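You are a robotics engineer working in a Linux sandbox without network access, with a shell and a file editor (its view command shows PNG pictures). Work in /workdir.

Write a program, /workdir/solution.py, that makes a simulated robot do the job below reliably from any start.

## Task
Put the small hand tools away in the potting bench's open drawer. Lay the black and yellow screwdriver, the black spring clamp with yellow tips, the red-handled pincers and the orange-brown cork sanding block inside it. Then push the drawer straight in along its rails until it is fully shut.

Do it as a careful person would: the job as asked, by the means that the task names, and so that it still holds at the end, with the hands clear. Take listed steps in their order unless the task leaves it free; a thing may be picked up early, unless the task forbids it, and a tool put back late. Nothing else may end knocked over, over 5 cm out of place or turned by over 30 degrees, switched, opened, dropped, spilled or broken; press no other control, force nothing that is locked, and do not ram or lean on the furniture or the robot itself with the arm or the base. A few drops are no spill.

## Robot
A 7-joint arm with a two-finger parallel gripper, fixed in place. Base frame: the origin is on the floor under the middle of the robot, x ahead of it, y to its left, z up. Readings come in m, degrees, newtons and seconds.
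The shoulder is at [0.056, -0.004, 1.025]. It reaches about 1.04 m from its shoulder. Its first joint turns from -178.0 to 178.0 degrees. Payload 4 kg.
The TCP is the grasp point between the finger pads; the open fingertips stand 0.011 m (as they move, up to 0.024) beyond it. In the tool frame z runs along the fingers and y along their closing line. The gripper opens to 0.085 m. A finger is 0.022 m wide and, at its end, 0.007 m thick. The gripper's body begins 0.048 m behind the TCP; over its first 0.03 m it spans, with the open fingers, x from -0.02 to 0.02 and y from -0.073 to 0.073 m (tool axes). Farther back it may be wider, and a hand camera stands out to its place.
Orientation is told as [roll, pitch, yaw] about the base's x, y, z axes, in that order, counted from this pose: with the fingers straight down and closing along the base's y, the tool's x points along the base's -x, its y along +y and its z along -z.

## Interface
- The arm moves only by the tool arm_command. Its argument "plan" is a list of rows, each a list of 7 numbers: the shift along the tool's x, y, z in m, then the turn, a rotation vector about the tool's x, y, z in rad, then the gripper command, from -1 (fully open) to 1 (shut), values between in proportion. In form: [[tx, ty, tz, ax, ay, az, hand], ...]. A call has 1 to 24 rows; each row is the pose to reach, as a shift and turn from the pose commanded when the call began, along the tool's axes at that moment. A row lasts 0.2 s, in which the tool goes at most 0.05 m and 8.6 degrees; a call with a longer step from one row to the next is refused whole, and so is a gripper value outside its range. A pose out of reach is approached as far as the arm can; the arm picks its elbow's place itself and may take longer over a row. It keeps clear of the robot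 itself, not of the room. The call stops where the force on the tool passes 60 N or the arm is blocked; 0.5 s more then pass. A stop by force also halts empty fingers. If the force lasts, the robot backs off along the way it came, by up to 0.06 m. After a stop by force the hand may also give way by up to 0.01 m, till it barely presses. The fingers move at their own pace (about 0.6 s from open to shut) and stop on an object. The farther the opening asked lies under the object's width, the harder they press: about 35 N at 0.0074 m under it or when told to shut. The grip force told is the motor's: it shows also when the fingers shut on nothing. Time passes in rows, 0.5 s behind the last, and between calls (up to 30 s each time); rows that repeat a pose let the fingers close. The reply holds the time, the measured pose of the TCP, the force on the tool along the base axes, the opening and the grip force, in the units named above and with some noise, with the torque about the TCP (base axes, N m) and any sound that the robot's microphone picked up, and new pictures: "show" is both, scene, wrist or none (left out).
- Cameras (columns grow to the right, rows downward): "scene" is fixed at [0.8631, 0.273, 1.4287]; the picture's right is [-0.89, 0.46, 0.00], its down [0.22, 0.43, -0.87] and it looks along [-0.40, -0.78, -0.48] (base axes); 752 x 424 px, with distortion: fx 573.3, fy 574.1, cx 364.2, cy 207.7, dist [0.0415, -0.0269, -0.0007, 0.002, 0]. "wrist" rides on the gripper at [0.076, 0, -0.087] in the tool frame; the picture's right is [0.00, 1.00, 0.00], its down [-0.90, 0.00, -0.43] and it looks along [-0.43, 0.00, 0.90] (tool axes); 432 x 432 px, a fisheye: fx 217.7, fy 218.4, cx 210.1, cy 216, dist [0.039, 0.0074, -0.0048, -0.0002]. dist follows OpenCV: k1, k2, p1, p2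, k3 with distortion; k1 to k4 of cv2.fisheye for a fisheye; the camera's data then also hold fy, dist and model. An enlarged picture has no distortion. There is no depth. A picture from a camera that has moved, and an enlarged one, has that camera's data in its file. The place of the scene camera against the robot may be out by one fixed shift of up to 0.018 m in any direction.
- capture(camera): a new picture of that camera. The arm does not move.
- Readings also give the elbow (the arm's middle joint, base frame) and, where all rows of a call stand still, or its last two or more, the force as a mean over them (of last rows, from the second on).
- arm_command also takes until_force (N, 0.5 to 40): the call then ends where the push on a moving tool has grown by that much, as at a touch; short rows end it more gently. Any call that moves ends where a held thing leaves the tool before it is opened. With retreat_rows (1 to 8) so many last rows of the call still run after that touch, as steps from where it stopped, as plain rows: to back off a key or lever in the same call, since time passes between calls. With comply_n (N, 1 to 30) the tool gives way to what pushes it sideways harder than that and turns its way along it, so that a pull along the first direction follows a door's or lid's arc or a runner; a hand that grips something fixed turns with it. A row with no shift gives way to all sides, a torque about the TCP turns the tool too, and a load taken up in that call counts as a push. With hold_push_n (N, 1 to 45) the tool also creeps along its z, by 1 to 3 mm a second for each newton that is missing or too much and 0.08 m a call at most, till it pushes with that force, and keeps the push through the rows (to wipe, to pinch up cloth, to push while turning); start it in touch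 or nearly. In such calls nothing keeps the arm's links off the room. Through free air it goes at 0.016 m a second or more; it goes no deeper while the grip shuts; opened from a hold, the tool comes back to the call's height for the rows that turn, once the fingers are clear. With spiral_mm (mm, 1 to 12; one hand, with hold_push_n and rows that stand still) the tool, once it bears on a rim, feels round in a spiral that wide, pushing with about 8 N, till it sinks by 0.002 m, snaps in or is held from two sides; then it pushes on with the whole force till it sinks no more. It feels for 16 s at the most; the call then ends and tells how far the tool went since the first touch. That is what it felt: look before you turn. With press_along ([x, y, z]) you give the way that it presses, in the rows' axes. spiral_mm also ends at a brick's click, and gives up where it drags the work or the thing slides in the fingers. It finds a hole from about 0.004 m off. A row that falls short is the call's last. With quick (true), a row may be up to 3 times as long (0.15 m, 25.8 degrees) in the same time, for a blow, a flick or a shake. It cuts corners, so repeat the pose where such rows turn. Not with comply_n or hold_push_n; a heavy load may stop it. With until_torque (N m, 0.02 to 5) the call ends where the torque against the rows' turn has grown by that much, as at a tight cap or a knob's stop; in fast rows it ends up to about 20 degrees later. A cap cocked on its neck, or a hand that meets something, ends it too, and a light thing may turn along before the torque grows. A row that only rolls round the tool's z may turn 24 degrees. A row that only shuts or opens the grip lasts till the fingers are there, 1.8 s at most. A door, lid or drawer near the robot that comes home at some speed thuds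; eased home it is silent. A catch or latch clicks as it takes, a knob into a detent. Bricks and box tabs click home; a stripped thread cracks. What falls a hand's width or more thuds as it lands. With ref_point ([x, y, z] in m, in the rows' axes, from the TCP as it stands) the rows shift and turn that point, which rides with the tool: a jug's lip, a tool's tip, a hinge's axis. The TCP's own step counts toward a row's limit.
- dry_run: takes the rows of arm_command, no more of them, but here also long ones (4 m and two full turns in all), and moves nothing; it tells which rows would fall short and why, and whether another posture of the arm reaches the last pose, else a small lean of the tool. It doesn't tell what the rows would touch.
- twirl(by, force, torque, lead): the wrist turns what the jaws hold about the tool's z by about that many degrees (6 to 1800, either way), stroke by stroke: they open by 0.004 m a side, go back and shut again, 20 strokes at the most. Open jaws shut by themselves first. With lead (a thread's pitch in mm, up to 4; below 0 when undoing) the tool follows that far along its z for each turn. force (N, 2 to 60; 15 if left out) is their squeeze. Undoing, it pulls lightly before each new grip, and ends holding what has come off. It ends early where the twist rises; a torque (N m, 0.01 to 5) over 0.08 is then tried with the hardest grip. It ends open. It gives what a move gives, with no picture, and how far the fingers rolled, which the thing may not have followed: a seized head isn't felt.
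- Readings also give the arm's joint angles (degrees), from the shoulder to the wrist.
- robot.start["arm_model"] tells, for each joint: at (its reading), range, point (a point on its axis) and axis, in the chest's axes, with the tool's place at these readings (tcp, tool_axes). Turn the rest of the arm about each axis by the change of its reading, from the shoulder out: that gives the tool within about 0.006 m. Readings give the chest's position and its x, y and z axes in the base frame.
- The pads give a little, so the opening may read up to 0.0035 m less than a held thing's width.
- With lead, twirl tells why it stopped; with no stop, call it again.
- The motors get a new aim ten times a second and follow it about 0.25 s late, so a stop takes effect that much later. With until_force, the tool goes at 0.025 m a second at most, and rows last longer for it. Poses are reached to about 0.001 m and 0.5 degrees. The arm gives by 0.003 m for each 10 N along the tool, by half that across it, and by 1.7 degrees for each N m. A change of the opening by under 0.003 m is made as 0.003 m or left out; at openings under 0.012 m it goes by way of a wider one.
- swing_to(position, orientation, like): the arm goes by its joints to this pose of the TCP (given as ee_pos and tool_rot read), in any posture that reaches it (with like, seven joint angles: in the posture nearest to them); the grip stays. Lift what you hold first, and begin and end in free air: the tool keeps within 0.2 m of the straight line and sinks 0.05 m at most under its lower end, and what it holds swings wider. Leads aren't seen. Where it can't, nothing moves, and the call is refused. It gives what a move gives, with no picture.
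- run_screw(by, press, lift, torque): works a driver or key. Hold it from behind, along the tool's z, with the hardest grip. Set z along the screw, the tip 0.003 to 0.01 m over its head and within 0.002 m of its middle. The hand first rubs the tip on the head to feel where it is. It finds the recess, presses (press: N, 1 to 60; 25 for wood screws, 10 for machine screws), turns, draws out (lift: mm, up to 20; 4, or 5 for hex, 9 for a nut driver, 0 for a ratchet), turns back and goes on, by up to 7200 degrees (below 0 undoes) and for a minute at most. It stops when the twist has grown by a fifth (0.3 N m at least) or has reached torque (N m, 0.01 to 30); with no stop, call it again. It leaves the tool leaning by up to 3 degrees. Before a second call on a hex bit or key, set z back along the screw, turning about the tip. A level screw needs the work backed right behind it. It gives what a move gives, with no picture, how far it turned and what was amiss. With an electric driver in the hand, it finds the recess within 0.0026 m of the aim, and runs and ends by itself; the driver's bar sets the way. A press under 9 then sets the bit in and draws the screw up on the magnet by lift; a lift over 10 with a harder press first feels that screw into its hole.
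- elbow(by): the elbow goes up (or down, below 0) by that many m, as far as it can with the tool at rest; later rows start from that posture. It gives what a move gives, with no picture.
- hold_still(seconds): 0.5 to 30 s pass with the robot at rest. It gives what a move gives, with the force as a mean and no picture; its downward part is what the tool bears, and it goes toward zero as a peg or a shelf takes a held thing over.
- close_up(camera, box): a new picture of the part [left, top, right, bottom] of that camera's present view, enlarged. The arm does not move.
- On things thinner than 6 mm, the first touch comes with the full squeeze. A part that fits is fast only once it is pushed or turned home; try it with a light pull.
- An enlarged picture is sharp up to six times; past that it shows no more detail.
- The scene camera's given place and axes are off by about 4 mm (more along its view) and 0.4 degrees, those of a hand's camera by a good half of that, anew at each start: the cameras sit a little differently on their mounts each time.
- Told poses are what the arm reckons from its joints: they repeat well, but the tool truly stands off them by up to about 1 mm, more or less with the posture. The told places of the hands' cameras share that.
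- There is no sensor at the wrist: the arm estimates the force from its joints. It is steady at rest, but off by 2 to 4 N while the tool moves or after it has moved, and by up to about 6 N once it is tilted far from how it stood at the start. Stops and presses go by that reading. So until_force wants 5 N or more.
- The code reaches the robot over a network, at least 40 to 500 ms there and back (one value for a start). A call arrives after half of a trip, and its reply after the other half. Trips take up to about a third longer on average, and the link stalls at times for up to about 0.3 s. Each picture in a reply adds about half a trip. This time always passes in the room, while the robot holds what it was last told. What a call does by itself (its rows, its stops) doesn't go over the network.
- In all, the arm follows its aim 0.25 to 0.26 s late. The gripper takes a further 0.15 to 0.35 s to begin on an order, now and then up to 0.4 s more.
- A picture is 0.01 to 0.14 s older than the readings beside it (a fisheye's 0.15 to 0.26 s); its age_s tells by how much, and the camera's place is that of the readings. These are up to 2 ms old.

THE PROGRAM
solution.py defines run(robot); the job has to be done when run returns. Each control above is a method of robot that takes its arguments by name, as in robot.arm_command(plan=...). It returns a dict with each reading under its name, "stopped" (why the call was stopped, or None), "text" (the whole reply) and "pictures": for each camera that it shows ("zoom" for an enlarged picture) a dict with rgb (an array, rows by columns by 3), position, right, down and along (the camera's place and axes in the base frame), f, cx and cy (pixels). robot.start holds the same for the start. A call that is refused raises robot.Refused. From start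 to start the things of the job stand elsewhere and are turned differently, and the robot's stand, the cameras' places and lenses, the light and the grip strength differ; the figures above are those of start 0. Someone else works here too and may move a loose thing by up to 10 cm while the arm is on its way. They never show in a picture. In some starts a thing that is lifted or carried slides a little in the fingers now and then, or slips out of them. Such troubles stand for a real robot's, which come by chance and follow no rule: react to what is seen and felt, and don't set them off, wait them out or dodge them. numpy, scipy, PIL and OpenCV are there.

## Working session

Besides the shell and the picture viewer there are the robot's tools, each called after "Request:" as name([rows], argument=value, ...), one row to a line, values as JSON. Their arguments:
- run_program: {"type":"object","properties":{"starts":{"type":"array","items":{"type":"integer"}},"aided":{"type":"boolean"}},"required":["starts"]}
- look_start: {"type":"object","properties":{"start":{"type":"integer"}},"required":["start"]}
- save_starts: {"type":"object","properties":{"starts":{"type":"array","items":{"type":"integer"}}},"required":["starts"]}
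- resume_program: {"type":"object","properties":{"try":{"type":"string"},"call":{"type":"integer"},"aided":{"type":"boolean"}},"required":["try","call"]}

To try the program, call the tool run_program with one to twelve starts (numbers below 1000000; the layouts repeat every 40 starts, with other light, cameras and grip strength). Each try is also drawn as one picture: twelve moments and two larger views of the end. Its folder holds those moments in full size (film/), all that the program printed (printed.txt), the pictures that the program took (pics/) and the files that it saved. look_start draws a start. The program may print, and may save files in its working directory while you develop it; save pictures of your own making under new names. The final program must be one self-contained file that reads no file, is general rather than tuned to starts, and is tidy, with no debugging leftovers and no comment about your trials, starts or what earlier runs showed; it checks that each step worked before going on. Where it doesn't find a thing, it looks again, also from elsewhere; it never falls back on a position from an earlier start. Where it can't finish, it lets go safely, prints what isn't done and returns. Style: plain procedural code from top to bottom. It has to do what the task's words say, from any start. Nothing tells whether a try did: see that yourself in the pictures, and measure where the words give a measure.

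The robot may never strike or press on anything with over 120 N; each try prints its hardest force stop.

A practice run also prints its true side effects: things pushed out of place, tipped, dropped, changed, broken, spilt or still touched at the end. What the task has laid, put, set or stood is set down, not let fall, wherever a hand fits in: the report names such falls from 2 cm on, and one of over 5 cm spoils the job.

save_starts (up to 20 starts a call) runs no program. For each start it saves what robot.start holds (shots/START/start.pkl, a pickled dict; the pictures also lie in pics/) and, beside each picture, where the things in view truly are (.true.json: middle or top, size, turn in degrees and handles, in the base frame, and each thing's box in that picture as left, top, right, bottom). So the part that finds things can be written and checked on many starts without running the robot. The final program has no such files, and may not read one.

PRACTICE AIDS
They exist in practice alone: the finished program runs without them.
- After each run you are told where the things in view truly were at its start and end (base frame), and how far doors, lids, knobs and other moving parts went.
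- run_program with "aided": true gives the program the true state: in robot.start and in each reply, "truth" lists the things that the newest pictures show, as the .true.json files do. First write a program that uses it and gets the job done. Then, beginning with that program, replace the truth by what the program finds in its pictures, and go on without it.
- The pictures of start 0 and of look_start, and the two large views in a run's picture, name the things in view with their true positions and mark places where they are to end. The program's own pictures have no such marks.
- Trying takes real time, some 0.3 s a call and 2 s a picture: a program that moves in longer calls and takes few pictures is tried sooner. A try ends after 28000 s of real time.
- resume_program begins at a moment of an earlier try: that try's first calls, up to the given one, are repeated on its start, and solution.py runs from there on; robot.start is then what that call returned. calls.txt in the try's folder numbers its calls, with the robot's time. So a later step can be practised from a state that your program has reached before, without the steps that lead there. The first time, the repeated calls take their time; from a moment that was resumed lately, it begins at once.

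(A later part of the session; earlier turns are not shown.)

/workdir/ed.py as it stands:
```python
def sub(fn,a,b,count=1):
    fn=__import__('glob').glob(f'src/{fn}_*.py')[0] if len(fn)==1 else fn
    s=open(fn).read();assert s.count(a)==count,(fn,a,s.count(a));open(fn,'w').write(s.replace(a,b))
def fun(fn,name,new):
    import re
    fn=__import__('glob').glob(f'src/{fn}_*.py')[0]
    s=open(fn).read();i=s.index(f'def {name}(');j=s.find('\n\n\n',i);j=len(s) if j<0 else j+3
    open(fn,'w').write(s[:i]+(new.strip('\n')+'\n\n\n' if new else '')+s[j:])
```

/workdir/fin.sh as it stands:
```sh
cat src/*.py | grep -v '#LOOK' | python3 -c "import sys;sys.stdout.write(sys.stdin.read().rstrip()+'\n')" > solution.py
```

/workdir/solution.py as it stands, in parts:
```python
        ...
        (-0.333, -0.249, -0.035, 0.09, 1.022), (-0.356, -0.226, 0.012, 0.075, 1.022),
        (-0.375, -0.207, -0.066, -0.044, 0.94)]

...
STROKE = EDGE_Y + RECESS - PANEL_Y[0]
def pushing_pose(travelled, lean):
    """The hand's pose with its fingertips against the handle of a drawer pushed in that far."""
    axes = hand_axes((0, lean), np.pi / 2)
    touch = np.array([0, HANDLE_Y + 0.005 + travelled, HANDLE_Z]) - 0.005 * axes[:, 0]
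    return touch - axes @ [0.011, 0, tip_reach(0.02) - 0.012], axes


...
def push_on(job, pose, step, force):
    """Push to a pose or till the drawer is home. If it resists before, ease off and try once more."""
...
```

```bash
cd /workdir && cat src/e*.py
```

```text
# ---------------------------------------------------------------- choosing grips and places

HOOK_OPENING = 0.05
PITCHES_DEG = (-40, -30, -20, -13, -6, 0, 6, 13, 20, 30, 40, 50, 60)
GOOD_GRIP = 5.0         # a grip that costs more is worth drawing the tool nearer for
MAX_GAPE = 0.1          # pincers that stand wider open are squeezed shut before they are gripped
PAD_OUTLINE = along_line([(-0.011, 0, -0.037), (-0.011, 0, 0), (0.011, 0, 0), (0.011, 0, -0.037)], 0.001)
SLIDE_HEIGHT = 0.045    # a tool passes under the worktop's edge this high over the drawer's floor
LIFT = 0.055 * UP       # a gripped tool is first raised by this


def both_ways(degrees):
    return np.radians(sorted({sign * value for value in degrees for sign in (-1, 1)}))


def between_pads(axes):
    """The steepest way up that keeps a thing between the pads."""
    way = UP - axes[:, 1] * axes[2, 1]
    return way / way[2]


def make_grip(job, name, lying, room, part, style):
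    """The grip of that style on a part of a lying tool, or None if it cannot be had.

    `position` and `axes` are the hand's when shut; `hold` tells the same about the tool's middle.
    While it is open, a rolled hand must stand higher by `rise`.
    """
    height = TOOLS[name].height
    flip, pitch, station, roll, play = style
    hold_axes = turn("x", roll) @ turn("z", flip) @ turn("x", np.pi) @ turn("y", pitch)
    opening = min(round(part.width + play + 0.06 * lying.gape, 3), MAX_OPENING)
    lowest, lowest_open = [(np.vstack(hand_pieces(width, 1)[:4]) @ hold_axes[2]).min()
                           for width in (part.width, opening)]
    offset = between_pads(hold_axes) * (part.tip_gap - height / 2 - lowest)
    pad = (PAD_OUTLINE + tip_reach(part.width) * UP) @ hold_axes.T + offset
    offset[0] += station + 0.06 * lying.gape * part.wedge - (pad[:, 0] + 300 * pad[:, 2] ** 2).min()
    offset[1] += part.aside + np.sign(part.aside) * 0.05 * lying.gape
    middle, tool_axes = tool_frame(name, lying)
    position, axes = middle + tool_axes @ offset, tool_axes @ hold_axes
    strain = float(arm_strain(job, position + 0.015 * UP, axes))
    if strain > 99 or (np.vstack(hand_pieces(opening, 1)[4:]) @ hold_axes[2]).min() + offset[2] < height / 2 + 0.012:
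        return None
    rise = max(lowest - lowest_open, 0) * between_pads(axes)
    hand = np.vstack(hand_pieces(opening)) @ axes.T + position + rise
    gap = clearance(room, np.vstack([hand, hand + between_pads(axes) * (height + 0.015)]))
    if gap < 0.003 or hand[:, 2].min() < lying.ground - 0.004:
        return None
    edge_height = 0.022 * max(-hold_axes[0, 2], 0) + part.width * abs(roll)
    looseness = part.wedge * min((edge_height / 0.0018) ** 2, 12 + 500 * edge_height)
    cost = (strain + crowding(gap) + looseness + (pitch / 0.55) ** 2 + (0.022 - play) * 200
            + (roll * part.width / height / 0.2) ** 2 + ((station - part.stations[0]) / 0.025) ** 2
            + 1.5 * job.failures.count((name, flip, pitch)))
    return Record(position=position, axes=axes, opening=opening, rise=rise, hold=(offset, hold_axes),
                  cost=cost, loose=looseness > 3, part=part, style=style)


def grips_for(job, name, lying, room, part):
    """The possible grips on a part of a lying tool, best first; loose ones only where they are the best."""
    grips = []
    for basis in itertools.product((0, np.pi), np.radians(PITCHES_DEG), part.stations):
        variants = [make_grip(job, name, lying, room, part, (*basis, roll, play))
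                    for roll in both_ways(part.roll_deg) for play in (0.022, 0.012)]
        grips += sorted(filter(None, variants), key=lambda grip: grip.cost)[:1]
    grips.sort(key=lambda grip: grip.cost)
    return [grip for grip in grips if grips[0].loose or not grip.loose][:20]


def stances_for(name, grips):
    """The ways to tilt a gripped tool about its long axis so that it barely settles when let go."""
    tool = TOOLS[name]
    body = tool_pieces(name)[1].reshape(-1, 3)
    stances = []
    for grip, roll in itertools.product(grips, both_ways(tool.lay_roll_deg)):
        pieces = hand_pieces(grip.part.width + RELEASE_PLAY, 1)
        offset, axes = turn("x", roll) @ grip.hold[0], turn("x", roll) @ grip.hold[1]
        fingers, rest = [(np.vstack(part) @ axes[2]).min() + offset[2] for part in (pieces[:2], pieces[2:])]
        middle = -min((body @ turn("x", roll)[2]).min(), fingers, rest - 0.008)
        settling = max(middle - tool.height / 2, 0)
        if settling < 0.011:
            cost = grip.cost + (settling / 0.006) ** 2 + abs(roll)
            stances.append(Record(grip=grip, offset=offset + middle * UP, axes=axes, cost=cost))
    return stances


def floor_spots(name, yaw, rooms, spots):
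    """For a tool so turned, the cost of lying at each spot and how far it must slide in to get there."""
    outline = placed(tool_footprint(name), (0, 0, yaw))
    passable = clearance_over(rooms.whole, outline + (SLIDE_HEIGHT + 0.01) * UP, spots)
    entries = []
    for rows in range(0, 34, 3):
        gaps = np.vstack([np.zeros((rows, spots.shape[1])), passable[:len(spots) - rows]])
        entries.append(crowding(gaps - 0.002) + 10 * rows * MAP_CELL)
    costs = (crowding(clearance_over(rooms.floor, outline, spots)) + np.min(entries, 0)
             + np.minimum(crowding(clearance_over(rooms.bare_floor, outline, spots) + 0.006), 4))
    return costs, np.argmin(entries, 0) * 3 * MAP_CELL


def berths_for(job, name, grips, rooms):
    """The ways to lay a tool in the drawer with one of these grips, best first."""
    tool = TOOLS[name]
    opening = max((grip.part.width for grip in grips), default=0) + RELEASE_PLAY
    corners, surface = np.vstack(hand_pieces(opening, 1)), np.vstack(hand_pieces(opening))
    spots = level_grid((-0.285, 0.286, -0.186, 0.06), rooms.ground, MAP_CELL)
    stances = stances_for(name, grips)
    berths = {}
    for yaw in np.radians(np.arange(-180, 180, 10)) if stances else ():
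        spot_costs, slides = floor_spots(name, yaw, rooms, spots)
        free = spot_costs < 20
        places, slides = spots[free], slides[free]
        costs, hand_costs = np.full((2, len(stances), len(places)), np.inf)
        for k, stance in enumerate(stances if len(places) else ()):
            offset, axes = turn("z", yaw) @ stance.offset, turn("z", yaw) @ stance.axes
            swing = twist(job, np.zeros(3), axes) - twist(job, stance.grip.position, stance.grip.axes)
            gaps = clearance_over(rooms.whole, corners @ axes.T + offset, spots)[free]
            fits = gaps >= 0.003
            if fits.any():
                strain = arm_strain(job, places[fits] + offset + [[0 * UP], [0.19 * UP]], axes).mean(0)
                costs[k, fits], hand_costs[k, fits] = stance.cost + 0.4 * abs(swing) + strain, crowding(gaps[fits])
        costs += spot_costs[free]
        totals, best = (costs + hand_costs).min(0), (costs + hand_costs).argmin(0)
        for i in np.argsort(totals)[:(totals < 40).sum()]:
            key = (yaw, places[i, 0] // 0.012, places[i, 1] // 0.012)
            if key not in berths:
                stance = stances[best[i]]
                berths[key] = Record(pose=np.array([*places[i, :2], yaw]), ground=rooms.ground, slide=slides[i],
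                                     grip=stance.grip, position=places[i] + turn("z", yaw) @ stance.offset,
                                     axes=turn("z", yaw) @ stance.axes, cost=costs[best[i], i], rank=totals[i])
    berths = sorted(berths.values(), key=lambda berth: berth.rank)[:900]
    for berth in berths:
        hand = surface @ berth.axes.T + berth.position
        stages = [hand + [0, -berth.slide, SLIDE_HEIGHT], hand, hand + between_pads(berth.axes) * tool.height]
        berth.cost += crowding(clearance(rooms.whole, np.vstack(stages)))
        berth.outline = placed(tool_outline(name), berth.pose, rooms.ground)
        berth.fingers = np.vstack(hand_pieces(opening, 1)[:4]) @ berth.axes.T + berth.position
    return sorted((berth for berth in berths if berth.cost < 60), key=lambda berth: berth.cost)


def spread_out(berths, costs, count):
    """Indices of the cheapest berths that differ markedly from one another."""
    chosen = {}
    for i in np.argsort(costs):
        chosen.setdefault(tuple(berths[i].pose // (0.016, 0.024, 0.3)), i)
        if len(chosen) == count:
            break
    return list(chosen.values())


def arrange(choices):
    """One berth from each list, so that the tools and the fingers that lay them keep clear of each other."""
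    points = [np.array([np.vstack([b.outline, b.fingers]) for b in berths], np.float32) for berths in choices]
    blank = np.zeros(level_grid(DRAWER_AREA, 0, MAP_CELL).shape[:2], np.float32)
    beam = [([], 0.0, [np.array([berth.cost for berth in berths]) for berths in choices])]
    for index, berths in enumerate(choices):
        hindrance, grown = {}, []
        for laid, spent, costs in beam:
            for i in spread_out(berths, costs[0], 200 if index == 0 else 30):
                if i not in hindrance:
                    outline = np.round(map_cells(berths[i].outline, DRAWER_AREA)).astype(np.int32)
                    room = free_room(cv2.fillPoly(blank.copy(), [outline], FLOOR_Z + 0.03), FLOOR_Z, DRAWER_AREA)
                    hindrance[i] = [crowding(clearance(room, later)) for later in points[index + 1:]]
                later_costs = [cost + extra for cost, extra in zip(costs[1:], hindrance[i])]
                grown.append((laid + [berths[i]], spent + costs[0][i], later_costs))
        beam = sorted(grown, key=lambda state: state[1] + sum(costs.min() for costs in state[2]))[:30]
    return beam[0][0]


def ease_of_grip(job, name, lying, room, part):
    """The least cost of a plain grip on this part of a tool that lies so."""
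    styles = itertools.product((0, np.pi), both_ways((0, 13, 30)), part.stations[:1],
                               both_ways(part.roll_deg[:2]), (0.022,))
    grips = filter(None, (make_grip(job, name, lying, room, part, style) for style in styles))
    return min((grip.cost for grip in grips), default=np.inf)


def hand_on(name, hold, pose):
    """The pose of a hand that has this hold on a tool which lies so on the worktop."""
    return placed(hold[0], pose, TOP_Z + TOOLS[name].height / 2), turn("z", pose[2]) @ hold[1]


def hook_for(job, name, lying, room, end):
    """The best way to set the fingers down behind a far tool, at its middle (0) or an end (-1, 1); or None.

    A hook is told like a grip, on no part.
    """
    tool = TOOLS[name]
    outline = tool_outline(name)
    station = tool.balance + 0.65 * end * (end * (outline[:, 0] - tool.balance)).max()
    half_width = outline[np.abs(outline[:, 0] - station) < 0.045, 1].max()
    side = np.copysign(1, wrap(bearing(job, np.r_[lying.pose[:2], 0]) - lying.pose[2]))
    hooks = []
    for lean, depth, spare in itertools.product(np.radians(range(25, 61, 7)), (0.72, 0.45), (0.022, 0.012)):
        hold_axes = hand_axes((0, side * lean), side * np.pi / 2)
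        tips = np.vstack(hand_pieces(HOOK_OPENING)[:2]) @ hold_axes.T
        touch = (station, side * (half_width + depth * tool.height * np.tan(lean)), (0.5 - depth) * tool.height)
        offset = touch - tips[tips[:, 2] < tips[:, 2].min() + 1e-4].mean(0)
        position, axes = hand_on(name, (offset + [0, side * spare, 0], hold_axes), lying.pose)
        cost = arm_strain(job, position + 0.03 * UP, axes) + lean + 12 * (0.72 - depth) - 50 * spare + 6 * abs(end)
        hand = np.vstack(hand_pieces(HOOK_OPENING)) @ axes.T + position
        if cost < 99 and clearance(room, hand + 0.006 * UP) >= 0.003:
            hooks.append(Record(position=position, axes=axes, opening=HOOK_OPENING, cost=cost, part=None,
                                hold=(offset - [0, side * 0.006, 0], hold_axes), turns=-side * end))
    return min(hooks, key=lambda hook: hook.cost, default=None)


def pulls_for(job, grip):
    """The changes of pose toward the robot that a grip can give a tool; a hook can only push it ahead."""
    heading = bearing(job, grip.position) if grip.part else lean_and_spin(grip.axes)[1]
    if grip.part:
        pulls = itertools.product((0.02, 0.06, 0.11, 0.17, 0.24, 0.32), both_ways((0, 30, 60, 90)),
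                                  both_ways((0, 20, 40, 55, 70, 90)))
    elif grip.turns:
        pulls = [(0.055 * abs(swing), swing, swing / 2) for swing in grip.turns * np.radians((20, 30, 40, 50))]
    else:
        pulls = [(distance, swing, slant + swing / 2) for distance in np.arange(0.03, 0.2, 0.02)
                 for swing in both_ways((0, 15, 30, 45)) for slant in both_ways((0, 12, 24))
                 if abs(swing) < distance / 0.12 and abs(slant) + abs(swing) / 2 < 0.7]
    return [turn("z", heading + slant) @ [-distance, 0, swing] for distance, swing, slant in pulls]


def drag_for(job, name, lying, room, grip):
    """The best way to slide a tool over the worktop with this grip or hook, to where it is easily had; or None."""
    tool = TOOLS[name]
    hand = np.vstack(hand_pieces(grip.opening)) @ grip.hold[1].T + grip.hold[0] + tool.height / 2 * UP
    body = np.vstack([tool_footprint(name), hand])
    spine = [(tool.balance + x, 0, 0) for x in (0, -0.06, 0.06)]
    least_margin = min(placed(spine[0], lying.pose)[1] - EDGE_Y, 0.035 if tool.drag_by else 0.05)
    best, least = None, 99
    for change in pulls_for(job, grip):
        distance = np.hypot(*change[:2])
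        poses = lying.pose + np.linspace(0.018 / distance, 1, 15)[:, None] * change
        margins = placed(spine, poses[-1])[:, 1] - EDGE_Y
        cost = grip.cost / 3 + 10 * distance + abs(change[2]) + 30 * max(0.06 - margins.min(), 0)
        if (cost > least or margins[0] < least_margin
                or any(arm_strain(job, *hand_on(name, grip.hold, pose)) > 99 for pose in poses[::-3])):
            continue
        gap = clearance(room, np.vstack([placed(body, pose, TOP_Z) for pose in poses]))
        if gap >= 0.003:
            after = presumed(poses[-1], TOP_Z)
            ease = ease_of_grip(job, name, after, room, tool.lift_by)
            if ease > GOOD_GRIP and tool.drag_by and not grip.part:
                ease = min(ease, GOOD_GRIP + ease_of_grip(job, name, after, room, tool.drag_by))
            cost += ease + crowding(gap) / 4
            if cost < least:
                best, least = Record(grip=grip, after=after, cost=cost), cost
    return best


def bulky(heights):
    """The height map without things as slim as a pencil, across which a tool may lie."""
    core = cv2.blur(np.float32(heights > 0), (11, 11)) > 0.55
    return heights * ndimage.binary_propagation(core, mask=heights > 0)


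def heights_without(job, names):
    """The height map of everything known, leaving out these tools."""
    others = {name: lying for name, lying in job.sightings.items() if name not in names}
    return with_tools(np.maximum(bulky(job.drawer), job.bench), others)


def drawer_rooms(job, names, ground):
    """The free room for laying a tool on this level of the drawer once these tools are out of the way."""
    stowed = {name: lying for name, lying in job.sightings.items() if lying.ground < TOP_Z and name not in names}
    return Record(ground=ground, floor=free_room(with_tools(bulky(job.drawer), stowed), ground),
                  bare_floor=free_room(job.drawer, ground), whole=free_room(heights_without(job, names), ground))


def grips_in_drawer(job, name, heights):
    """The grips on the part of a fallen tool that is best to get at, if possible clear of slim things too."""
    tool, lying = TOOLS[name], job.sightings[name]
    choices = []
    for toll, obstacles in ((0, np.maximum(heights, job.drawer)), (12, heights)):
        room = free_room(obstacles, FLOOR_Z)
        for part in [tool.lift_by] + (tool.spare_parts if lying.gape < MAX_GAPE else [tool.drag_by]):
            if grips := grips_for(job, name, lying, room, part):
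                cost = toll + grips[0].cost + 6 * (part != tool.lift_by) + 4 * job.failures.count(part)
                choices.append((cost, grips))
    return min(choices, key=lambda choice: choice[0])[1] if choices else []


def way_to_fetch(job, name, gone):
    """The grips on a tool once the tools `gone` are away, and the drag that has to come first, if any."""
    tool, lying = TOOLS[name], job.sightings[name]
    heights = heights_without(job, [*gone, name])
    if lying.ground < TOP_Z:
        return grips_in_drawer(job, name, heights), None
    room = free_room(heights, TOP_Z)
    grips = grips_for(job, name, lying, room, tool.lift_by)
    if not grips or grips[0].cost > GOOD_GRIP or grips[0].loose:
        room_round_it = free_room(heights_without(job, gone), TOP_Z)
        holds = [hook_for(job, name, lying, room_round_it, end) for end in (0, -1, 1)]
        holds += grips_for(job, name, lying, room, tool.drag_by)[:2] if tool.drag_by else []
        drags = filter(None, (drag_for(job, name, lying, room, grip) for grip in holds if grip))
        drag = min(drags, key=lambda drag: drag.cost, default=None)
        if drag and (not grips or drag.cost < grips[0].cost):
            return grips_for(job, name, drag.after, room, tool.lift_by), drag
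    return grips, None


def later_berths(job, first, waiting):
    """For each tool that is still to come after the first, the berths that it could have."""
    gone, choices = [first], []
    for name in waiting:
        if name != first and name in job.sightings:
            grips, _ = way_to_fetch(job, name, gone)
            gone.append(name)
            choices.append(berths_for(job, name, grips[:12], drawer_rooms(job, gone, FLOOR_Z)))
    return [berths for berths in choices if berths]


def load_points(name, grip):
    """Points on the underside of a held tool, in the hand's frame."""
    return (tool_footprint(name) - TOOLS[name].height / 2 * UP - grip.hold[0]) @ grip.hold[1]


def can_shift(job, name, berth, rooms):
    """Whether a tool lifted off the drawer's floor can go straight to this berth."""
    poses = line_of_poses((berth.grip.position + LIFT, berth.grip.axes), (berth.position + LIFT, berth.axes), 0.02)
    hand = np.vstack(hand_pieces(berth.grip.part.width))
    bodies = [(rooms.whole, hand), (rooms.floor, load_points(name, berth.grip))]
    return (all(clearance(room, np.vstack([body @ a.T + p for p, a in poses])) >= 0.003 for room, body in bodies)
            and all(arm_strain(job, *pose) < 99 for pose in poses))


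def is_under_worktop(name, lying):
    middle, axes = tool_frame(name, lying)
    outline = tool_outline(name) @ axes.T + middle
    return ((outline[:, 1] > EDGE_Y - 0.005) & (outline[:, 2] < UNDER_Z)).any()


def choose_berth(job, name, grips, later, blocked=()):
    """The best berth that leaves room for later tools; on top of other things only if the floor is full.

    A tool that is low in the drawer already stays low on its way there if it can; the berth is then `direct`.
    """
    lying = job.sightings.get(name)
    for ground in (FLOOR_Z, FLOOR_Z + 0.016, FLOOR_Z + 0.03):
        rooms = drawer_rooms(job, [name], ground)
        berths = [berth for berth in berths_for(job, name, grips, rooms)
                  if all(np.linalg.norm(berth.position - other.position) > 0.025
                         and np.linalg.norm(berth.pose[:2] - other.pose[:2]) > 0.025 for other in blocked)]
        for berth in berths:
            berth.direct = lying and top_of(name, lying) < RIM_Z and can_shift(job, name, berth, rooms)
        if any(berth.direct for berth in berths) or lying and is_under_worktop(name, lying):
            berths = [berth for berth in berths if berth.direct]
        if berths:
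            return arrange([berths, *later])[0]
    return None
```

```bash
cd /workdir && cat src/f*.py
```

```text
# ---------------------------------------------------------------- moving and looking

def told_pose(reading):
    """The measured position and axes of the hand in the base frame."""
    axes = Rotation.from_euler("xyz", reading["tool_rot"], degrees=True).as_matrix() @ turn("y", np.pi)
    return np.array(reading["ee_pos"]), axes


def hand_pose(job):
    """The same in the bench frame."""
    bench = turn("z", job.frame[2])
    position, axes = told_pose(job.reading)
    return (position - [job.frame[0], job.frame[1], 0]) @ bench, bench.T @ axes


def angle_between(axes, other):
    return np.arccos(np.clip((np.trace(axes.T @ other) - 1) / 2, -1, 1))


def aimed_pose(job):
    """The pose from which the next rows count: the last one commanded, if the hand has got there."""
    position, axes = hand_pose(job)
    if job.aim and np.linalg.norm(job.aim[0] - position) < 0.003 and angle_between(job.aim[1], axes) < 0.02:
        return job.aim
    return position, axes


def follow(job, poses, **options):
    """Move through the poses, one a row. Tells whether the last was reached without a stop."""
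    origin, basis = aimed_pose(job)
    hand = float(np.clip(1 - 2 * job.opening / MAX_OPENING, -1, 1))
    for first in range(0, len(poses), 24):
        part = poses[first:first + 24]
        plan = [[*map(float, (position - origin) @ basis),
                 *map(float, Rotation.from_matrix(basis.T @ axes).as_rotvec()), hand] for position, axes in part]
        try:
            job.reading = job.robot.arm_command(plan=plan, **options)
        except job.robot.Refused as refusal:
            print(f"A move was refused: {refusal}")
            return False
        job.aim = origin, basis = part[-1]
        position, axes = hand_pose(job)
        if job.reading["stopped"] or np.linalg.norm(position - origin) > 0.012 or angle_between(axes, basis) > 0.06:
            job.aim = None
            return False
    return True


def straight(job, position, axes, step=0.03, **options):
    """Move along a straight line in rows of at most step."""
    return follow(job, line_of_poses(aimed_pose(job), (position, axes), step), **options)


def set_opening(job, opening):
    job.opening = opening
    follow(job, [aimed_pose(job)])


def route(job, corners, step):
    """Rows through corners given as (x, y, z, lean x, lean y, twist), kept within the arm's length."""
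    scale = np.array([1, 1, 1, 0.25, 0.25, 0.25])
    poses = []
    for point in along_line(np.array(corners) * scale, 0.005) / scale:
        axes = hand_axes(point[3:5], bearing(job, point[:3]) + point[5])
        pose = (drawn_in(job, point[:3], axes), axes)
        if not poses or np.linalg.norm(pose[0] - poses[-1][0]) > step or angle_between(axes, poses[-1][1]) > 0.115:
            poses.append(pose)
    return poses[1:] + [pose]


def travel(job, position, axes, load=None):
    """Take the hand, with the points `load` that it carries, to a pose by the clearest short route."""
    origin, basis = aimed_pose(job)
    last_joint = np.radians(job.reading["joint angles"][6])
    start = np.r_[origin, lean_and_spin(basis)[0], last_joint + wrap(twist(job, origin, basis) - last_joint)]
    end = np.r_[position, lean_and_spin(axes)[0], twist(job, position, axes)]
    body = np.vstack(hand_pieces(MAX_OPENING) + ([] if load is None else [load]))
    room = free_room(heights_without(job, []), FLOOR_Z)
    plans = [[start, end]]
    for lift in (0, 0.03, 0.06, 0.1, 0.15, 0.2):
        z = max(start[2], end[2]) + lift
        up, down = np.r_[start[:2], z, start[3:]], np.r_[end[:2], z, end[3:]]
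        plans += [[start, up, down, end], [start, up, np.r_[down[:3], up[3:]], down, end]]
        for hub in ((0.0, 0.08), (0.2, 0.08)):
            plans.append([start, up, np.r_[hub, down[2:]], down, end])
            plans.append([start, up, np.r_[hub, up[2:]], np.r_[hub, down[2:]], down, end])
    best, least = None, np.inf
    for corners in plans:
        poses = route(job, corners, 0.035 if load is None else 0.025)
        cost = sum(0.2 + crowding(clearance(room, body @ a.T + p - 0.012 * UP) / 1.5) for p, a in poses)
        cost += sum(arm_strain(job, p, a) > 99 for p, a in poses)
        if load is not None:
            cost += 5 * sum(p[1] < EDGE_Y + 0.03 and abs(p[0]) > HALF_WIDTH - 0.05 for p, _ in poses)
        if cost < least:
            best, least = poses, cost
        if least < 0.2 * len(best) + 0.5:
            break
    return follow(job, best)


def wrist_shot(reply, reading):
    """A wrist picture as it was told, with the state of the hand."""
    position, axes = told_pose(reading)
    return Record(picture=reply["pictures"]["wrist"], position=position, axes=axes, opening=reading["gripper_width"])


def wrist_picture(job, shot):
    """A shot's picture in the bench frame, from the camera's true place and with the hand masked."""
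    picture = {**shot.picture, "position": shot.picture["position"] + shot.axes @ job.camera_offset, "shot": shot}
    picture["speckle"] = speckle_of(picture["rgb"])
    picture["hand"] = hand_mask(picture, shot.position, shot.axes, round(shot.opening, 3))
    return in_frame(picture, job.frame)


def look(job):
    return wrist_picture(job, wrist_shot(job.robot.capture(camera="wrist"), job.reading))


def viewing_axes(job, position):
    """The hand's axes for looking down from here, with its camera side toward the bench."""
    heading = np.pi / 2 + wrap(bearing(job, position) - np.pi / 2) / 2
    return hand_axes(turn("z", heading)[:2, 0] * (0.35 if position[1] < -0.1 else 0.55), heading)


def look_from(job, places):
    """A wrist picture from each of these places, the nearest first."""
    job.opening = MAX_OPENING
    here = hand_pose(job)[0]
    pictures = []
    for position in sorted(np.array(places), key=lambda place: np.linalg.norm(place - here)):
        travel(job, position, viewing_axes(job, position))
        pictures.append(look(job))
    return pictures


def swing_to(job, position, axes):
    """Go to a pose high in the free air in the arm's plainest posture, or else in the one it has."""
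    target = placed(position, job.frame)
    angles = Rotation.from_matrix(turn("z", job.frame[2]) @ axes @ turn("y", np.pi)).as_euler("xyz", degrees=True)
    first_joint = np.degrees(wrap(bearing(job, position) + job.frame[2]))
    try:
        job.reading = job.robot.swing_to(position=target.tolist(), orientation=angles.tolist(),
                                         like=[float(first_joint), 10, 0, 85, 0, 65, 0])
        job.aim = None
    except job.robot.Refused:
        travel(job, position, axes)
```

```bash
cd /workdir && cat src/g*.py
```

```text
# ---------------------------------------------------------------- surveys

OVERLOOK = np.array([0.05, -0.15, 1.14])
DRAWER_VIEWS = [(0.2, -0.13, 1.06), (-0.12, -0.21, 1.06)]
BENCH_VIEWS = [(-0.07, 0.03, 1.1), (0.32, 0.0, 1.1)]
LOW_VIEWS = [(0.17, -0.17, 0.89), (-0.08, -0.17, 0.89)]
OTHER_VIEWS = [(0.13, 0.08, 1.08), (-0.2, 0.12, 1.12), (0.45, -0.03, 1.1)]


def set_frame(job, frame):
    job.frame, job.aim = frame, None
    job.shoulder = (SHOULDER - [frame[0], frame[1], 0]) @ turn("z", frame[2])


def refine_frame(job, shots):
    """Fit the camera's place and the bench frame to these shots. Tells whether the bench is really there."""
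    job.camera_offset = camera_offset(shots)
    change, score = fit_bench([wrist_picture(job, shot) for shot in shots], np.zeros(3))
    set_frame(job, job.frame + turn("z", job.frame[2]) @ change)
    return score > 0.33


def find_bench(job):
    """Find the bench with its open drawer, looking round if need be. Tells whether it was found."""
    start = job.robot.start
    shots = [wrist_shot(start, start)]
    for headings in ((), (), (-1.0, 0.0, 1.0), (2.0, -2.0)):
        set_frame(job, np.zeros(3))
        for heading in headings:
            outward = turn("z", heading)[:, 0]
            swing_to(job, SHOULDER + 0.4 * outward + 0.2 * UP, hand_axes(0.7 * outward[:2], heading))
            shots.append(look(job)["shot"])
        set_frame(job, guess_bench([start["pictures"]["scene"], *(wrist_picture(job, shot) for shot in shots)]))
        swing_to(job, OVERLOOK, viewing_axes(job, OVERLOOK))
        shots.append(look(job)["shot"])
        if refine_frame(job, shots[-1:]):
            return True
    return False


def map_drawer(job, pictures):
    """Note what lies in the drawer besides the tools."""
    stowed = with_tools(np.zeros_like(job.drawer), {name: job.sightings[name] for name in stowed_tools(job)})
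    by_a_tool = ndimage.binary_dilation(stowed > 0, iterations=5)
    job.drawer = np.maximum(box_heights(DRAWER_WALLS), np.where(by_a_tool, job.drawer, drawer_contents(pictures)))


def stowed_tools(job):
    return [name for name, lying in job.sightings.items() if lying.ground < TOP_Z]


def follow_tools(job, pictures, ground, wanted=None):
    """Find the tools known on this ground again. The wanted one is forgotten if it is no longer about."""
    for name, known in list(job.sightings.items()):
        found = known.ground == ground and find_tool(name, pictures, ground, known)
        if found and (name == wanted or found.quality > known.quality
                      or has_moved(known, found) and found.quality > known.quality - 0.15):
            job.sightings[name] = found
        elif name == wanted:
            del job.sightings[name]


def examine(job, name, pose):
    """Look closely at a tool that has fallen into the drawer near this pose, and note how it lies, if it is there."""
    x = np.clip(pose[0], -0.1, 0.2)
    pictures = look_from(job, [(x - 0.13, -0.2, 0.93), (x, -0.09, 0.95), (x + 0.13, -0.2, 0.93)])
    flat = find_tool(name, pictures, FLOOR_Z, presumed(pose, FLOOR_Z), 0.5)
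    job.sightings.pop(name, None)
    if flat and (found := fit_propped(name, pictures, flat)).score > TOOLS[name].least_score:
        job.sightings[name] = found


def find_missing(job, pictures):
    """Search these pictures for the tools whose place is not known, then new ones from more and more places."""
    for places in ([], BENCH_VIEWS, DRAWER_VIEWS, OTHER_VIEWS, LOW_VIEWS):
        missing = [name for name in TOOLS if name not in job.sightings]
        if missing and places:
            pictures = look_from(job, places)
        for name in missing:
            finds = list(filter(None, (find_tool(name, pictures, ground) for ground in (TOP_Z, FLOOR_Z))))
            if finds:
                job.sightings[name] = max(finds, key=lambda found: found.quality)
            elif places is DRAWER_VIEWS and (hint := find_tool(name, pictures, FLOOR_Z, strictness=0.5)):
                examine(job, name, hint.pose)


def survey(job):
    """Take stock of the drawer and the worktop."""
    shots = [picture["shot"] for picture in look_from(job, DRAWER_VIEWS) + look_from(job, BENCH_VIEWS)]
    refine_frame(job, shots)
    pictures = [wrist_picture(job, shot) for shot in shots]
    job.bench = np.maximum(job.bench, pots_in(pictures))
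    map_drawer(job, pictures[:2])
    for name in TOOLS:
        if found := find_tool(name, pictures, TOP_Z):
            job.sightings[name] = found


# ---------------------------------------------------------------- handling the tools

def rise_clear(job):
    """Lift the hand straight up till it is well above the worktop."""
    position, axes = hand_pose(job)
    if position[2] < TOP_Z + 0.08:
        straight(job, drawn_in(job, np.r_[position[:2], TOP_Z + 0.09], axes), axes)


def look_again(job, name):
    """Draw the hand back from a tool and see where that lies now."""
    rise_clear(job)
    position, axes = hand_pose(job)
    job.opening = MAX_OPENING
    travel(job, position - 0.06 * axes[:, 2], axes)
    follow_tools(job, [look(job)], job.sightings[name].ground, name)


def rake_nearer(job, name, drag):
    """Hook the fingers behind a far tool and slide it toward the robot."""
    before, hook = job.sightings[name], drag.grip
    job.opening = MAX_OPENING
    if not travel(job, hook.position + 0.08 * UP - 0.06 * hook.axes[:, 2], hook.axes):
        return
    follow_tools(job, [look(job)], TOP_Z, name)
    if name not in job.sightings or has_moved(before, job.sightings[name]):
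        return
    position = hook.position + (job.sightings[name].pose - before.pose) * [1, 1, 0]
    job.opening = hook.opening
    if straight(job, position + 0.045 * UP, hook.axes) and straight(job, position, hook.axes, 0.005, until_force=8):
        straight(job, *hand_on(name, hook.hold, before.pose), 0.01, until_force=12)
        straight(job, *hand_on(name, hook.hold, drag.after.pose), 0.01, until_force=12)
        job.sightings[name] = drag.after
    look_again(job, name)


def is_holding(job, name):
    """Whether the tool is still between the shut fingers. If it has gone, that is reported once."""
    if job.reading["stopped"]:
        job.reading = job.robot.hold_still(seconds=1)
    if job.opening == 0 and job.reading["gripper_width"] < 0.003:
        print(f"The {name} slipped out of the fingers.")
        job.opening = 0.02
    return job.opening == 0


def reach_round(job, name, grip):
    """Lower the open fingers round a tool, checking its place on the way. Gives the grip so reached, or None."""
    before = job.sightings[name]
    job.opening = MAX_OPENING
    if not travel(job, grip.position + 0.07 * UP - 0.04 * grip.axes[:, 2], grip.axes):
        return None
    for height in (TOOLS[name].height + 0.015, 0.0):
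        follow_tools(job, [look(job)], before.ground, name)
        lying = job.sightings.get(name)
        if not lying or has_moved(before, lying):
            return None
        grip = make_grip(job, name, lying, free_room(heights_without(job, [name]), lying.ground), grip.part, grip.style)
        if not grip:
            return None
        job.opening = grip.opening
        goal = drawn_in(job, grip.position + grip.rise + between_pads(grip.axes) * height, grip.axes)
        straight(job, goal, grip.axes, 0.005, until_force=9)
        if np.linalg.norm(hand_pose(job)[0] - goal) > 0.004:
            straight(job, drawn_in(job, goal + 0.04 * between_pads(grip.axes), grip.axes), grip.axes, 0.015)
            return None
    return grip


def take_hold(job, name, planned):
    """Shut the fingers on a lying tool. Gives the grip, or None if it is not as expected."""
    grip = reach_round(job, name, planned)
    if grip:
        if grip.rise[2] > 0.001:
            set_opening(job, grip.part.width + 0.004)
            straight(job, grip.position + 0.2 * grip.rise, grip.axes)
        set_opening(job, 0)
        if abs(job.reading["gripper_width"] - grip.part.width) < 0.008 and job.sightings[name].gape < MAX_GAPE:
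            return grip
        let_go(job, name, grip.opening)
        look_again(job, name)
    job.failures += [(name, *planned.style[:2]), planned.part]
    return None


def pick_up(job, name, grip):
    """Grip a tool and lift it. Gives the grip, or None; a tool that slides in the fingers is set down again."""
    grip = take_hold(job, name, grip)
    if not grip:
        return None
    width = job.reading["gripper_width"]
    straight(job, drawn_in(job, grip.position + LIFT, grip.axes), grip.axes, 0.012)
    if is_holding(job, name) and grip.part.wedge and job.reading["gripper_width"] < width - 0.0009:
        put_back(job, name, grip)
    if is_holding(job, name):
        return grip
    look_again(job, name)
    return None


def drag_nearer(job, name, drag):
    """Grip a tool and slide it over the worktop to where it can be lifted well."""
    grip = take_hold(job, name, drag.grip)
    if grip:
        position, axes = hand_on(name, grip.hold, drag.after.pose)
        straight(job, grip.position + 0.003 * UP, grip.axes)
        straight(job, position + 0.003 * UP, axes, 0.01, until_force=12)
        let_go(job, name, grip.opening)
        job.sightings[name] = drag.after
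        look_again(job, name)


def let_go(job, name, opening):
    """Open the fingers that far, or a little more than they are, and draw them up off the tool."""
    set_opening(job, max(job.reading["gripper_width"] + RELEASE_PLAY, opening))
    position, axes = aimed_pose(job)
    straight(job, drawn_in(job, position + between_pads(axes) * TOOLS[name].height, axes), axes, 0.01)


def set_down(job, name, berth):
    """Lower the held tool till it touches, and let go unless that is too soon. Tells whether it was let go."""
    #LOOK
    straight(job, berth.position + (FLOOR_Z - berth.ground - 0.002) * UP, berth.axes, 0.003, until_force=8)
    landed = hand_pose(job)[0][2] < berth.position[2] + 0.018
    if landed:
        let_go(job, name, berth.grip.part.width + 0.004)
    return landed


def shift_over(job, name, berth):
    """Move the held tool low through the drawer and set it down, or else come back. Tells whether it was laid."""
    if straight(job, berth.position + LIFT, berth.axes, 0.012, until_force=12):
        if set_down(job, name, berth):
            return True
        straight(job, berth.position + LIFT, berth.axes, 0.012, until_force=15)
    if is_holding(job, name):
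        straight(job, berth.grip.position + LIFT, berth.grip.axes, 0.012, until_force=15)
    return False


def lay_down(job, name, berth):
    """Carry the held tool over the drawer, take it down to its berth and set it down. Tells whether that worked."""
    entry = berth.position + [0, -berth.slide, SLIDE_HEIGHT]
    if not travel(job, entry + (TOP_Z - berth.ground) * UP, berth.axes, load_points(name, berth.grip)):
        return False
    #LOOK
    if (is_holding(job, name) and straight(job, entry, berth.axes, 0.015, until_force=12)
            and straight(job, berth.position + SLIDE_HEIGHT * UP, berth.axes, 0.015, until_force=12)
            and set_down(job, name, berth)):
        return True
    if hand_pose(job)[0][2] < entry[2] + 0.01:
        straight(job, np.r_[hand_pose(job)[0][:2], entry[2]], berth.axes, 0.015, until_force=15)
        straight(job, entry, berth.axes, 0.015, until_force=15)
    return False


def deliver(job, name, berth, later):
    """Lay the held tool in its berth, or in another if that is blocked. Gives the berth where it lies, or None."""
    if berth.direct:
        return berth if shift_over(job, name, berth) else None
    blocked = []
    while berth and not lay_down(job, name, berth):
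        rise_clear(job)
        blocked.append(berth)
        if not is_holding(job, name) or len(blocked) == 3:
            return None
        berth = choose_berth(job, name, [berth.grip], later, blocked)
    return berth


def put_back(job, name, grip):
    """Set the held tool down where it was picked up."""
    if np.linalg.norm(hand_pose(job)[0] - grip.position) > 0.07:
        travel(job, grip.position + LIFT, grip.axes, load_points(name, grip))
    straight(job, grip.position + grip.rise, grip.axes, 0.004, until_force=8)
    let_go(job, name, grip.opening)


def stow(job, name, berth, later):
    """Take one tool to its berth in the drawer and look at the outcome."""
    grip = pick_up(job, name, berth.grip)
    if not grip:
        return
    del job.sightings[name]
    #LOOK
    berth = deliver(job, name, berth, later)
    if berth:
        job.laid.add(name)
        job.sightings[name] = presumed(berth.pose, FLOOR_Z)
    elif is_holding(job, name):
        put_back(job, name, grip)
    rise_clear(job)
    pictures = look_from(job, DRAWER_VIEWS)
    follow_tools(job, pictures, FLOOR_Z, name)
    if name not in job.sightings:
        find_missing(job, pictures + look_from(job, BENCH_VIEWS))
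    if berth:
        job.sightings.setdefault(name, presumed(berth.pose, FLOOR_Z))
    map_drawer(job, pictures)


def stow_next(job, waiting):
    """Work on the first of the waiting tools that can be had. Gives its name, or None."""
    for name in waiting:
        if name in stowed_tools(job):
            examine(job, name, job.sightings[name].pose)
        if name not in job.sightings:
            continue
        grips, drag = way_to_fetch(job, name, [])
        if drag:
            (drag_nearer if drag.grip.part else rake_nearer)(job, name, drag)
            return name
        later = later_berths(job, name, waiting) if grips else []
        berth = grips and choose_berth(job, name, grips, later)
        if berth:
            stow(job, name, berth, later)
            return name
    return None


def waiting_tools(job, attempts):
    """The tools still to be laid, fallen ones too, in their order; one that keeps failing waits for the others."""
    return sorted((name for name in TOOLS if name not in job.laid or name not in stowed_tools(job)),
                  key=lambda name: attempts.count(name) // 5)


def stow_tools(job):
    """Put the tools into the drawer."""
    attempts = []
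    while waiting_tools(job, attempts) and len(attempts) < 28 and attempts.count(None) < 3:
        if abs(job.reading["joint angles"][2]) > 35:
            travel(job, OVERLOOK, viewing_axes(job, OVERLOOK))
            swing_to(job, OVERLOOK, viewing_axes(job, OVERLOOK))
        find_missing(job, [])
        attempts.append(stow_next(job, waiting_tools(job, attempts)))
        rise_clear(job)
        if attempts[-1] is None:
            job.sightings = {name: job.sightings[name] for name in stowed_tools(job)}


# ---------------------------------------------------------------- shutting the drawer

STROKE = EDGE_Y + RECESS - PANEL_Y[0]


def pushing_pose(travelled, lean):
    """The hand's pose with its fingertips against the handle of a drawer pushed in that far."""
    axes = hand_axes((0, lean), np.pi / 2)
    touch = np.array([0, HANDLE_Y + 0.005 + travelled, HANDLE_Z]) - 0.005 * axes[:, 0]
    return touch - axes @ [0.011, 0, tip_reach(0.02) - 0.012], axes


def is_home(job):
    return hand_pose(job)[0][1] > pushing_pose(STROKE - 0.006, 0.68)[0][1]


def push_on(job, pose, step, force):
    """Push to a pose or till the drawer is home. If it resists before, ease off and try once more."""
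    for _ in range(2):
        if straight(job, *pose, step, until_force=force) or is_home(job):
            return True
        position, axes = hand_pose(job)
        straight(job, position - [0, 0.01, 0], axes)
    return False


def shut_drawer(job):
    """Push the drawer in by its handle, tipping the hand to pass under the worktop. Tells whether it is home."""
    for lean in (0.1, 0.0, -0.1, -0.2, -0.3):
        position, axes = pushing_pose(-0.025, lean)
        if arm_strain(job, position, axes) < 99:
            break
    job.opening = 0.02
    shut = (travel(job, position + 0.17 * UP, axes) and straight(job, position, axes, until_force=12)
            and push_on(job, pushing_pose(0.1, 0.1), 0.01, 25)
            and push_on(job, pushing_pose(STROKE - 0.06, 0.68), 0.01, 25)
            and push_on(job, pushing_pose(STROKE + 0.015, 0.68), 0.004, 14))
    position, axes = hand_pose(job)
    straight(job, position - [0, 0.1 if position[1] > -0.1 else 0.01, 0], axes)
    rise_clear(job)
    return shut


def do_job(job):
    """Do the whole job. Gives a list of what is not done."""
    if not find_bench(job):
        return ["the bench with its open drawer was not found, so nothing was put away"]
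    survey(job)
    stow_tools(job)
    inside = [name for name in stowed_tools(job) if top_of(name, job.sightings[name]) < RIM_Z]
    undone = [f"the {name} could not be " + ("laid anew after a fall" if name in inside else "put into the drawer")
              for name in waiting_tools(job, [])]
    if len(inside) < len(TOOLS):
        return undone + ["the drawer is left open"]
    return undone if shut_drawer(job) else undone + ["the drawer is not fully shut"]


def run(robot):
    job = Record(robot=robot, reading=robot.start, opening=MAX_OPENING, camera_offset=np.zeros(3),
                 drawer=box_heights(DRAWER_WALLS), bench=box_heights([WORKTOP, *VICE]),
                 sightings={}, failures=[], laid=set())
    undone = do_job(job)
    print(f"Not done: {'; '.join(undone)}." if undone else "The four tools are in the drawer and it is shut.")
```

```bash
cd /workdir && cp -r src src_bak_$(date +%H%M) && python3 - <<'EOF'
from ed import *
sub('a', "(-0.375, -0.207, -0.066, -0.044, 0.94)]", "(-0.381, -0.201, -0.07, -0.04, 0.943)]")
sub('g', "            and push_on(job, pushing_pose(STROKE + 0.015, 0.68), 0.004, 14))\n",
         "            and push_on(job, pushing_pose(STROKE + 0.015, 0.68), 0.004, 14)\n"
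         "            and job.reading[\"stopped\"] is not None)\n")
EOF
sh fin.sh && awk 'length>120' solution.py; wc -l solution.py; grep -n "LOOK\|print(" solution.py; python3 -m pyflakes solution.py 2>&1 | head; grep -n "stopped" runs/026*/*/calls.txt | tail -3; ls runs/026* | head
```

```text
1637 solution.py
281:def tool_footprint(name):
828:    outline = placed(tool_footprint(name), (0, 0, yaw))
965:    body = np.vstack([tool_footprint(name), hand])
1053:    return (tool_footprint(name) - TOOLS[name].height / 2 * UP - grip.hold[0]) @ grip.hold[1]
1129:            print(f"A move was refused: {refusal}")
1241:OVERLOOK = np.array([0.05, -0.15, 1.14])
1272:        swing_to(job, OVERLOOK, viewing_axes(job, OVERLOOK))
1378:        print(f"The {name} slipped out of the fingers.")
1565:            travel(job, OVERLOOK, viewing_axes(job, OVERLOOK))
1566:            swing_to(job, OVERLOOK, viewing_axes(job, OVERLOOK))
1637:    print(f"Not done: {'; '.join(undone)}." if undone else "The four tools are in the drawer and it is shut.")
python3.13: No module named pyflakes
runs/026_start14:
calls.txt
film
film.png
log.pkl
log.txt
pics
printed.txt
solution.py
grep: runs/026*/*/calls.txt: No such file or directory
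```

Request:
run_program(starts=[55,59,63,100], aided=false)

```text
start 55: the program ran to its end; ended at 442 s after 120 calls; force stops 0; side effects: none; picture: runs/027_start55/film.png
truly, at the start (base frame, m): cross-head screwdriver middle [0.514, 0.619, 0.893], turned 32.0 degrees; left potting bench drawer inside top [0.377, 0.489, 0.727], turned -45.0 degrees; spring clamp middle [0.696, 0.526, 0.892], turned -58.0 degrees; pincers middle [0.605, 0.375, 0.887], turned 106.0 degrees; sanding block middle [0.419, 0.708, 0.895], turned -67.0 degrees; left potting bench drawer middle [0.308, 0.42, 0.759], slid to 0.3 (shut 0.0, open 0.385); pincers handle middle [0.621, 0.373, 0.887], turned to 0.0 degrees (shut 0.0, open 35.0); masking tape middle [0.421, 0.292, 0.739], turned -45.0 degrees
truly, at the end (base frame, m): left potting bench drawer middle [0.521, 0.632, 0.759], slid to -0.0 (shut 0.0, open 0.385); vice screw bar middle [0.133, 0.656, 0.926], turned to 0.0 degrees (shut 0.0, open 200.0); vice jaw middle [0.186, 0.709, 0.95], slid to 0.0 (shut 0.0, open 0.08)
truly, parts that move: left potting bench drawer slides from 0 (shut) to 385 (open) mm: 300 at the start, -0 to 300 on the way, -0 at the end; pincers handle turns from 0 (shut) to 35 (open) degrees: 0 at the start, 0 to 0 on the way, 0 at the end; vice screw bar turns from 0 (shut) to 200 (open) degrees: 0 at the start, 0 to 0 on the way, 0 at the end; vice jaw slides from 0 (shut) to 80 (open) mm: 0 at the start, 0 to 0 on the way, 0 at the end; right potting bench drawer slides from 0 (shut) to 385 (open) mm: 0 at the start, 0 to 0 on the way, 0 at the end
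The screwdriver slipped out of the fingers.
The screwdriver slipped out of the fingers.
The four tools are in the drawer and it is shut.

start 59: the program ran to its end; ended at 411 s after 107 calls; force stops 0; side effects: none; picture: runs/027_start59/film.png
truly, at the start (base frame, m): cross-head screwdriver middle [0.108, 0.81, 0.893], turned 176.0 degrees; left potting bench drawer inside top [0.221, 0.562, 0.727], turned 0.0 degrees; spring clamp middle [0.294, 0.624, 0.892], turned 149.0 degrees; pincers middle [0.551, 0.649, 0.887], turned 138.0 degrees; sanding block middle [0.074, 0.693, 0.895], turned -36.0 degrees; left potting bench drawer middle [0.221, 0.465, 0.759], slid to 0.3 (shut 0.0, open 0.385); vice screw bar middle [-0.07, 0.508, 0.926], turned to 0.0 degrees (shut 0.0, open 200.0); vice jaw middle [-0.07, 0.583, 0.95], slid to 0.0 (shut 0.0, open 0.08); folding rule middle [0.101, 0.434, 0.744], turned 0.0 degrees; pencil middle [0.121, 0.504, 0.731], turned 0.0 degrees
truly, at the end (base frame, m): left potting bench drawer middle [0.221, 0.765, 0.759], slid to 0.0 (shut 0.0, open 0.385); vice screw bar middle [-0.07, 0.508, 0.926], turned to 0.0 degrees (shut 0.0, open 200.0); vice jaw middle [-0.07, 0.583, 0.95], slid to 0.0 (shut 0.0, open 0.08)
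truly, parts that move: left potting bench drawer slides from 0 (shut) to 385 (open) mm: 300 at the start, -0 to 300 on the way, 0 at the end; vice screw bar turns from 0 (shut) to 200 (open) degrees: 0 at the start, 0 to 0 on the way, 0 at the end; vice jaw slides from 0 (shut) to 80 (open) mm: 0 at the start, 0 to 0 on the way, 0 at the end; pincers handle turns from 0 (shut) to 35 (open) degrees: 0 at the start, 0 to 0 on the way, -0 at the end; right potting bench drawer slides from 0 (shut) to 385 (open) mm: 0 at the start, 0 to 0 on the way, 0 at the end
The four tools are in the drawer and it is shut.

start 63: the program ran to its end; ended at 385 s after 113 calls; force stops 0; side effects: none; picture: runs/027_start63/film.png
truly, at the start (base frame, m): cross-head screwdriver middle [0.592, 0.621, 0.893], turned -43.0 degrees; left potting bench drawer inside top [0.483, 0.382, 0.727], turned -45.0 degrees; spring clamp middle [0.689, 0.475, 0.892], turned -103.0 degrees; pincers middle [0.744, 0.332, 0.887], turned -138.0 degrees; sanding block middle [0.566, 0.409, 0.895], turned -44.0 degrees; left potting bench drawer middle [0.414, 0.314, 0.759], slid to 0.3 (shut 0.0, open 0.385); masking tape middle [0.527, 0.186, 0.739], turned -45.0 degrees
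truly, at the end (base frame, m): left potting bench drawer middle [0.627, 0.526, 0.759], slid to 0.0 (shut 0.0, open 0.385); vice screw bar middle [0.239, 0.55, 0.926], turned to 0.0 degrees (shut 0.0, open 200.0); vice jaw middle [0.292, 0.603, 0.95], slid to 0.0 (shut 0.0, open 0.08)
truly, parts that move: left potting bench drawer slides from 0 (shut) to 385 (open) mm: 300 at the start, -0 to 300 on the way, 0 at the end; pincers handle turns from 0 (shut) to 35 (open) degrees: 0 at the start, 0 to 0 on the way, 0 at the end; vice screw bar turns from 0 (shut) to 200 (open) degrees: 0 at the start, 0 to 0 on the way, 0 at the end; vice jaw slides from 0 (shut) to 80 (open) mm: 0 at the start, 0 to 0 on the way, 0 at the end
The four tools are in the drawer and it is shut.

start 100: the program ran to its end; ended at 353 s after 98 calls; force stops 0; side effects: none; picture: runs/027_start100/film.png
truly, at the start (base frame, m): cross-head screwdriver middle [0.566, 0.454, 0.893], turned 33.0 degrees; left potting bench drawer inside top [0.483, 0.382, 0.727], turned -45.0 degrees; spring clamp middle [0.677, 0.338, 0.892], turned 92.0 degrees; pincers middle [0.8, 0.197, 0.887], turned -113.0 degrees; sanding block middle [0.465, 0.501, 0.895], turned 32.0 degrees; left potting bench drawer middle [0.414, 0.314, 0.759], slid to 0.3 (shut 0.0, open 0.385); vice screw bar middle [0.239, 0.55, 0.926], turned to 0.0 degrees (shut 0.0, open 200.0); vice jaw middle [0.292, 0.603, 0.95], slid to 0.0 (shut 0.0, open 0.08); folding rule middle [0.308, 0.377, 0.744], turned -45.0 degrees; pencil middle [0.371, 0.412, 0.731], turned -45.0 degrees
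truly, at the end (base frame, m): left potting bench drawer middle [0.627, 0.526, 0.759], slid to 0.0 (shut 0.0, open 0.385); vice screw bar middle [0.239, 0.55, 0.926], turned to 0.0 degrees (shut 0.0, open 200.0); vice jaw middle [0.292, 0.603, 0.95], slid to 0.0 (shut 0.0, open 0.08)
truly, parts that move: left potting bench drawer slides from 0 (shut) to 385 (open) mm: 300 at the start, -0 to 300 on the way, 0 at the end; vice screw bar turns from 0 (shut) to 200 (open) degrees: 0 at the start, 0 to 0 on the way, 0 at the end; vice jaw slides from 0 (shut) to 80 (open) mm: 0 at the start, 0 to 0 on the way, 0 at the end; pincers handle turns from 0 (shut) to 35 (open) degrees: 0 at the start, 0 to 0 on the way, 0 at the end; right potting bench drawer slides from 0 (shut) to 385 (open) mm: 0 at the start, 0 to 0 on the way, 0 at the end
The four tools are in the drawer and it is shut.
```

```bash
cd /workdir && cat tmp/end.py && R='runs/027*' python3 - < tmp/end.py
```

```text
from dev import *
import glob,os
runs=sorted(glob.glob(os.environ['R']));ims=[]
for r in runs:
    f=sorted(glob.glob(r+'/pics/*wrist.png'))[-2:]
    im=cv2.imread(f[-1])[70:320,20:420].copy();cv2.putText(im,r.split('start')[1],(3,18),0,0.6,(255,0,255),2);ims.append(im)
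while len(ims)%3: ims.append(ims[0]*0)
cv2.imwrite('tmp/o.png',np.vstack([np.hstack(ims[i:i+3]) for i in range(0,len(ims),3)]))
```

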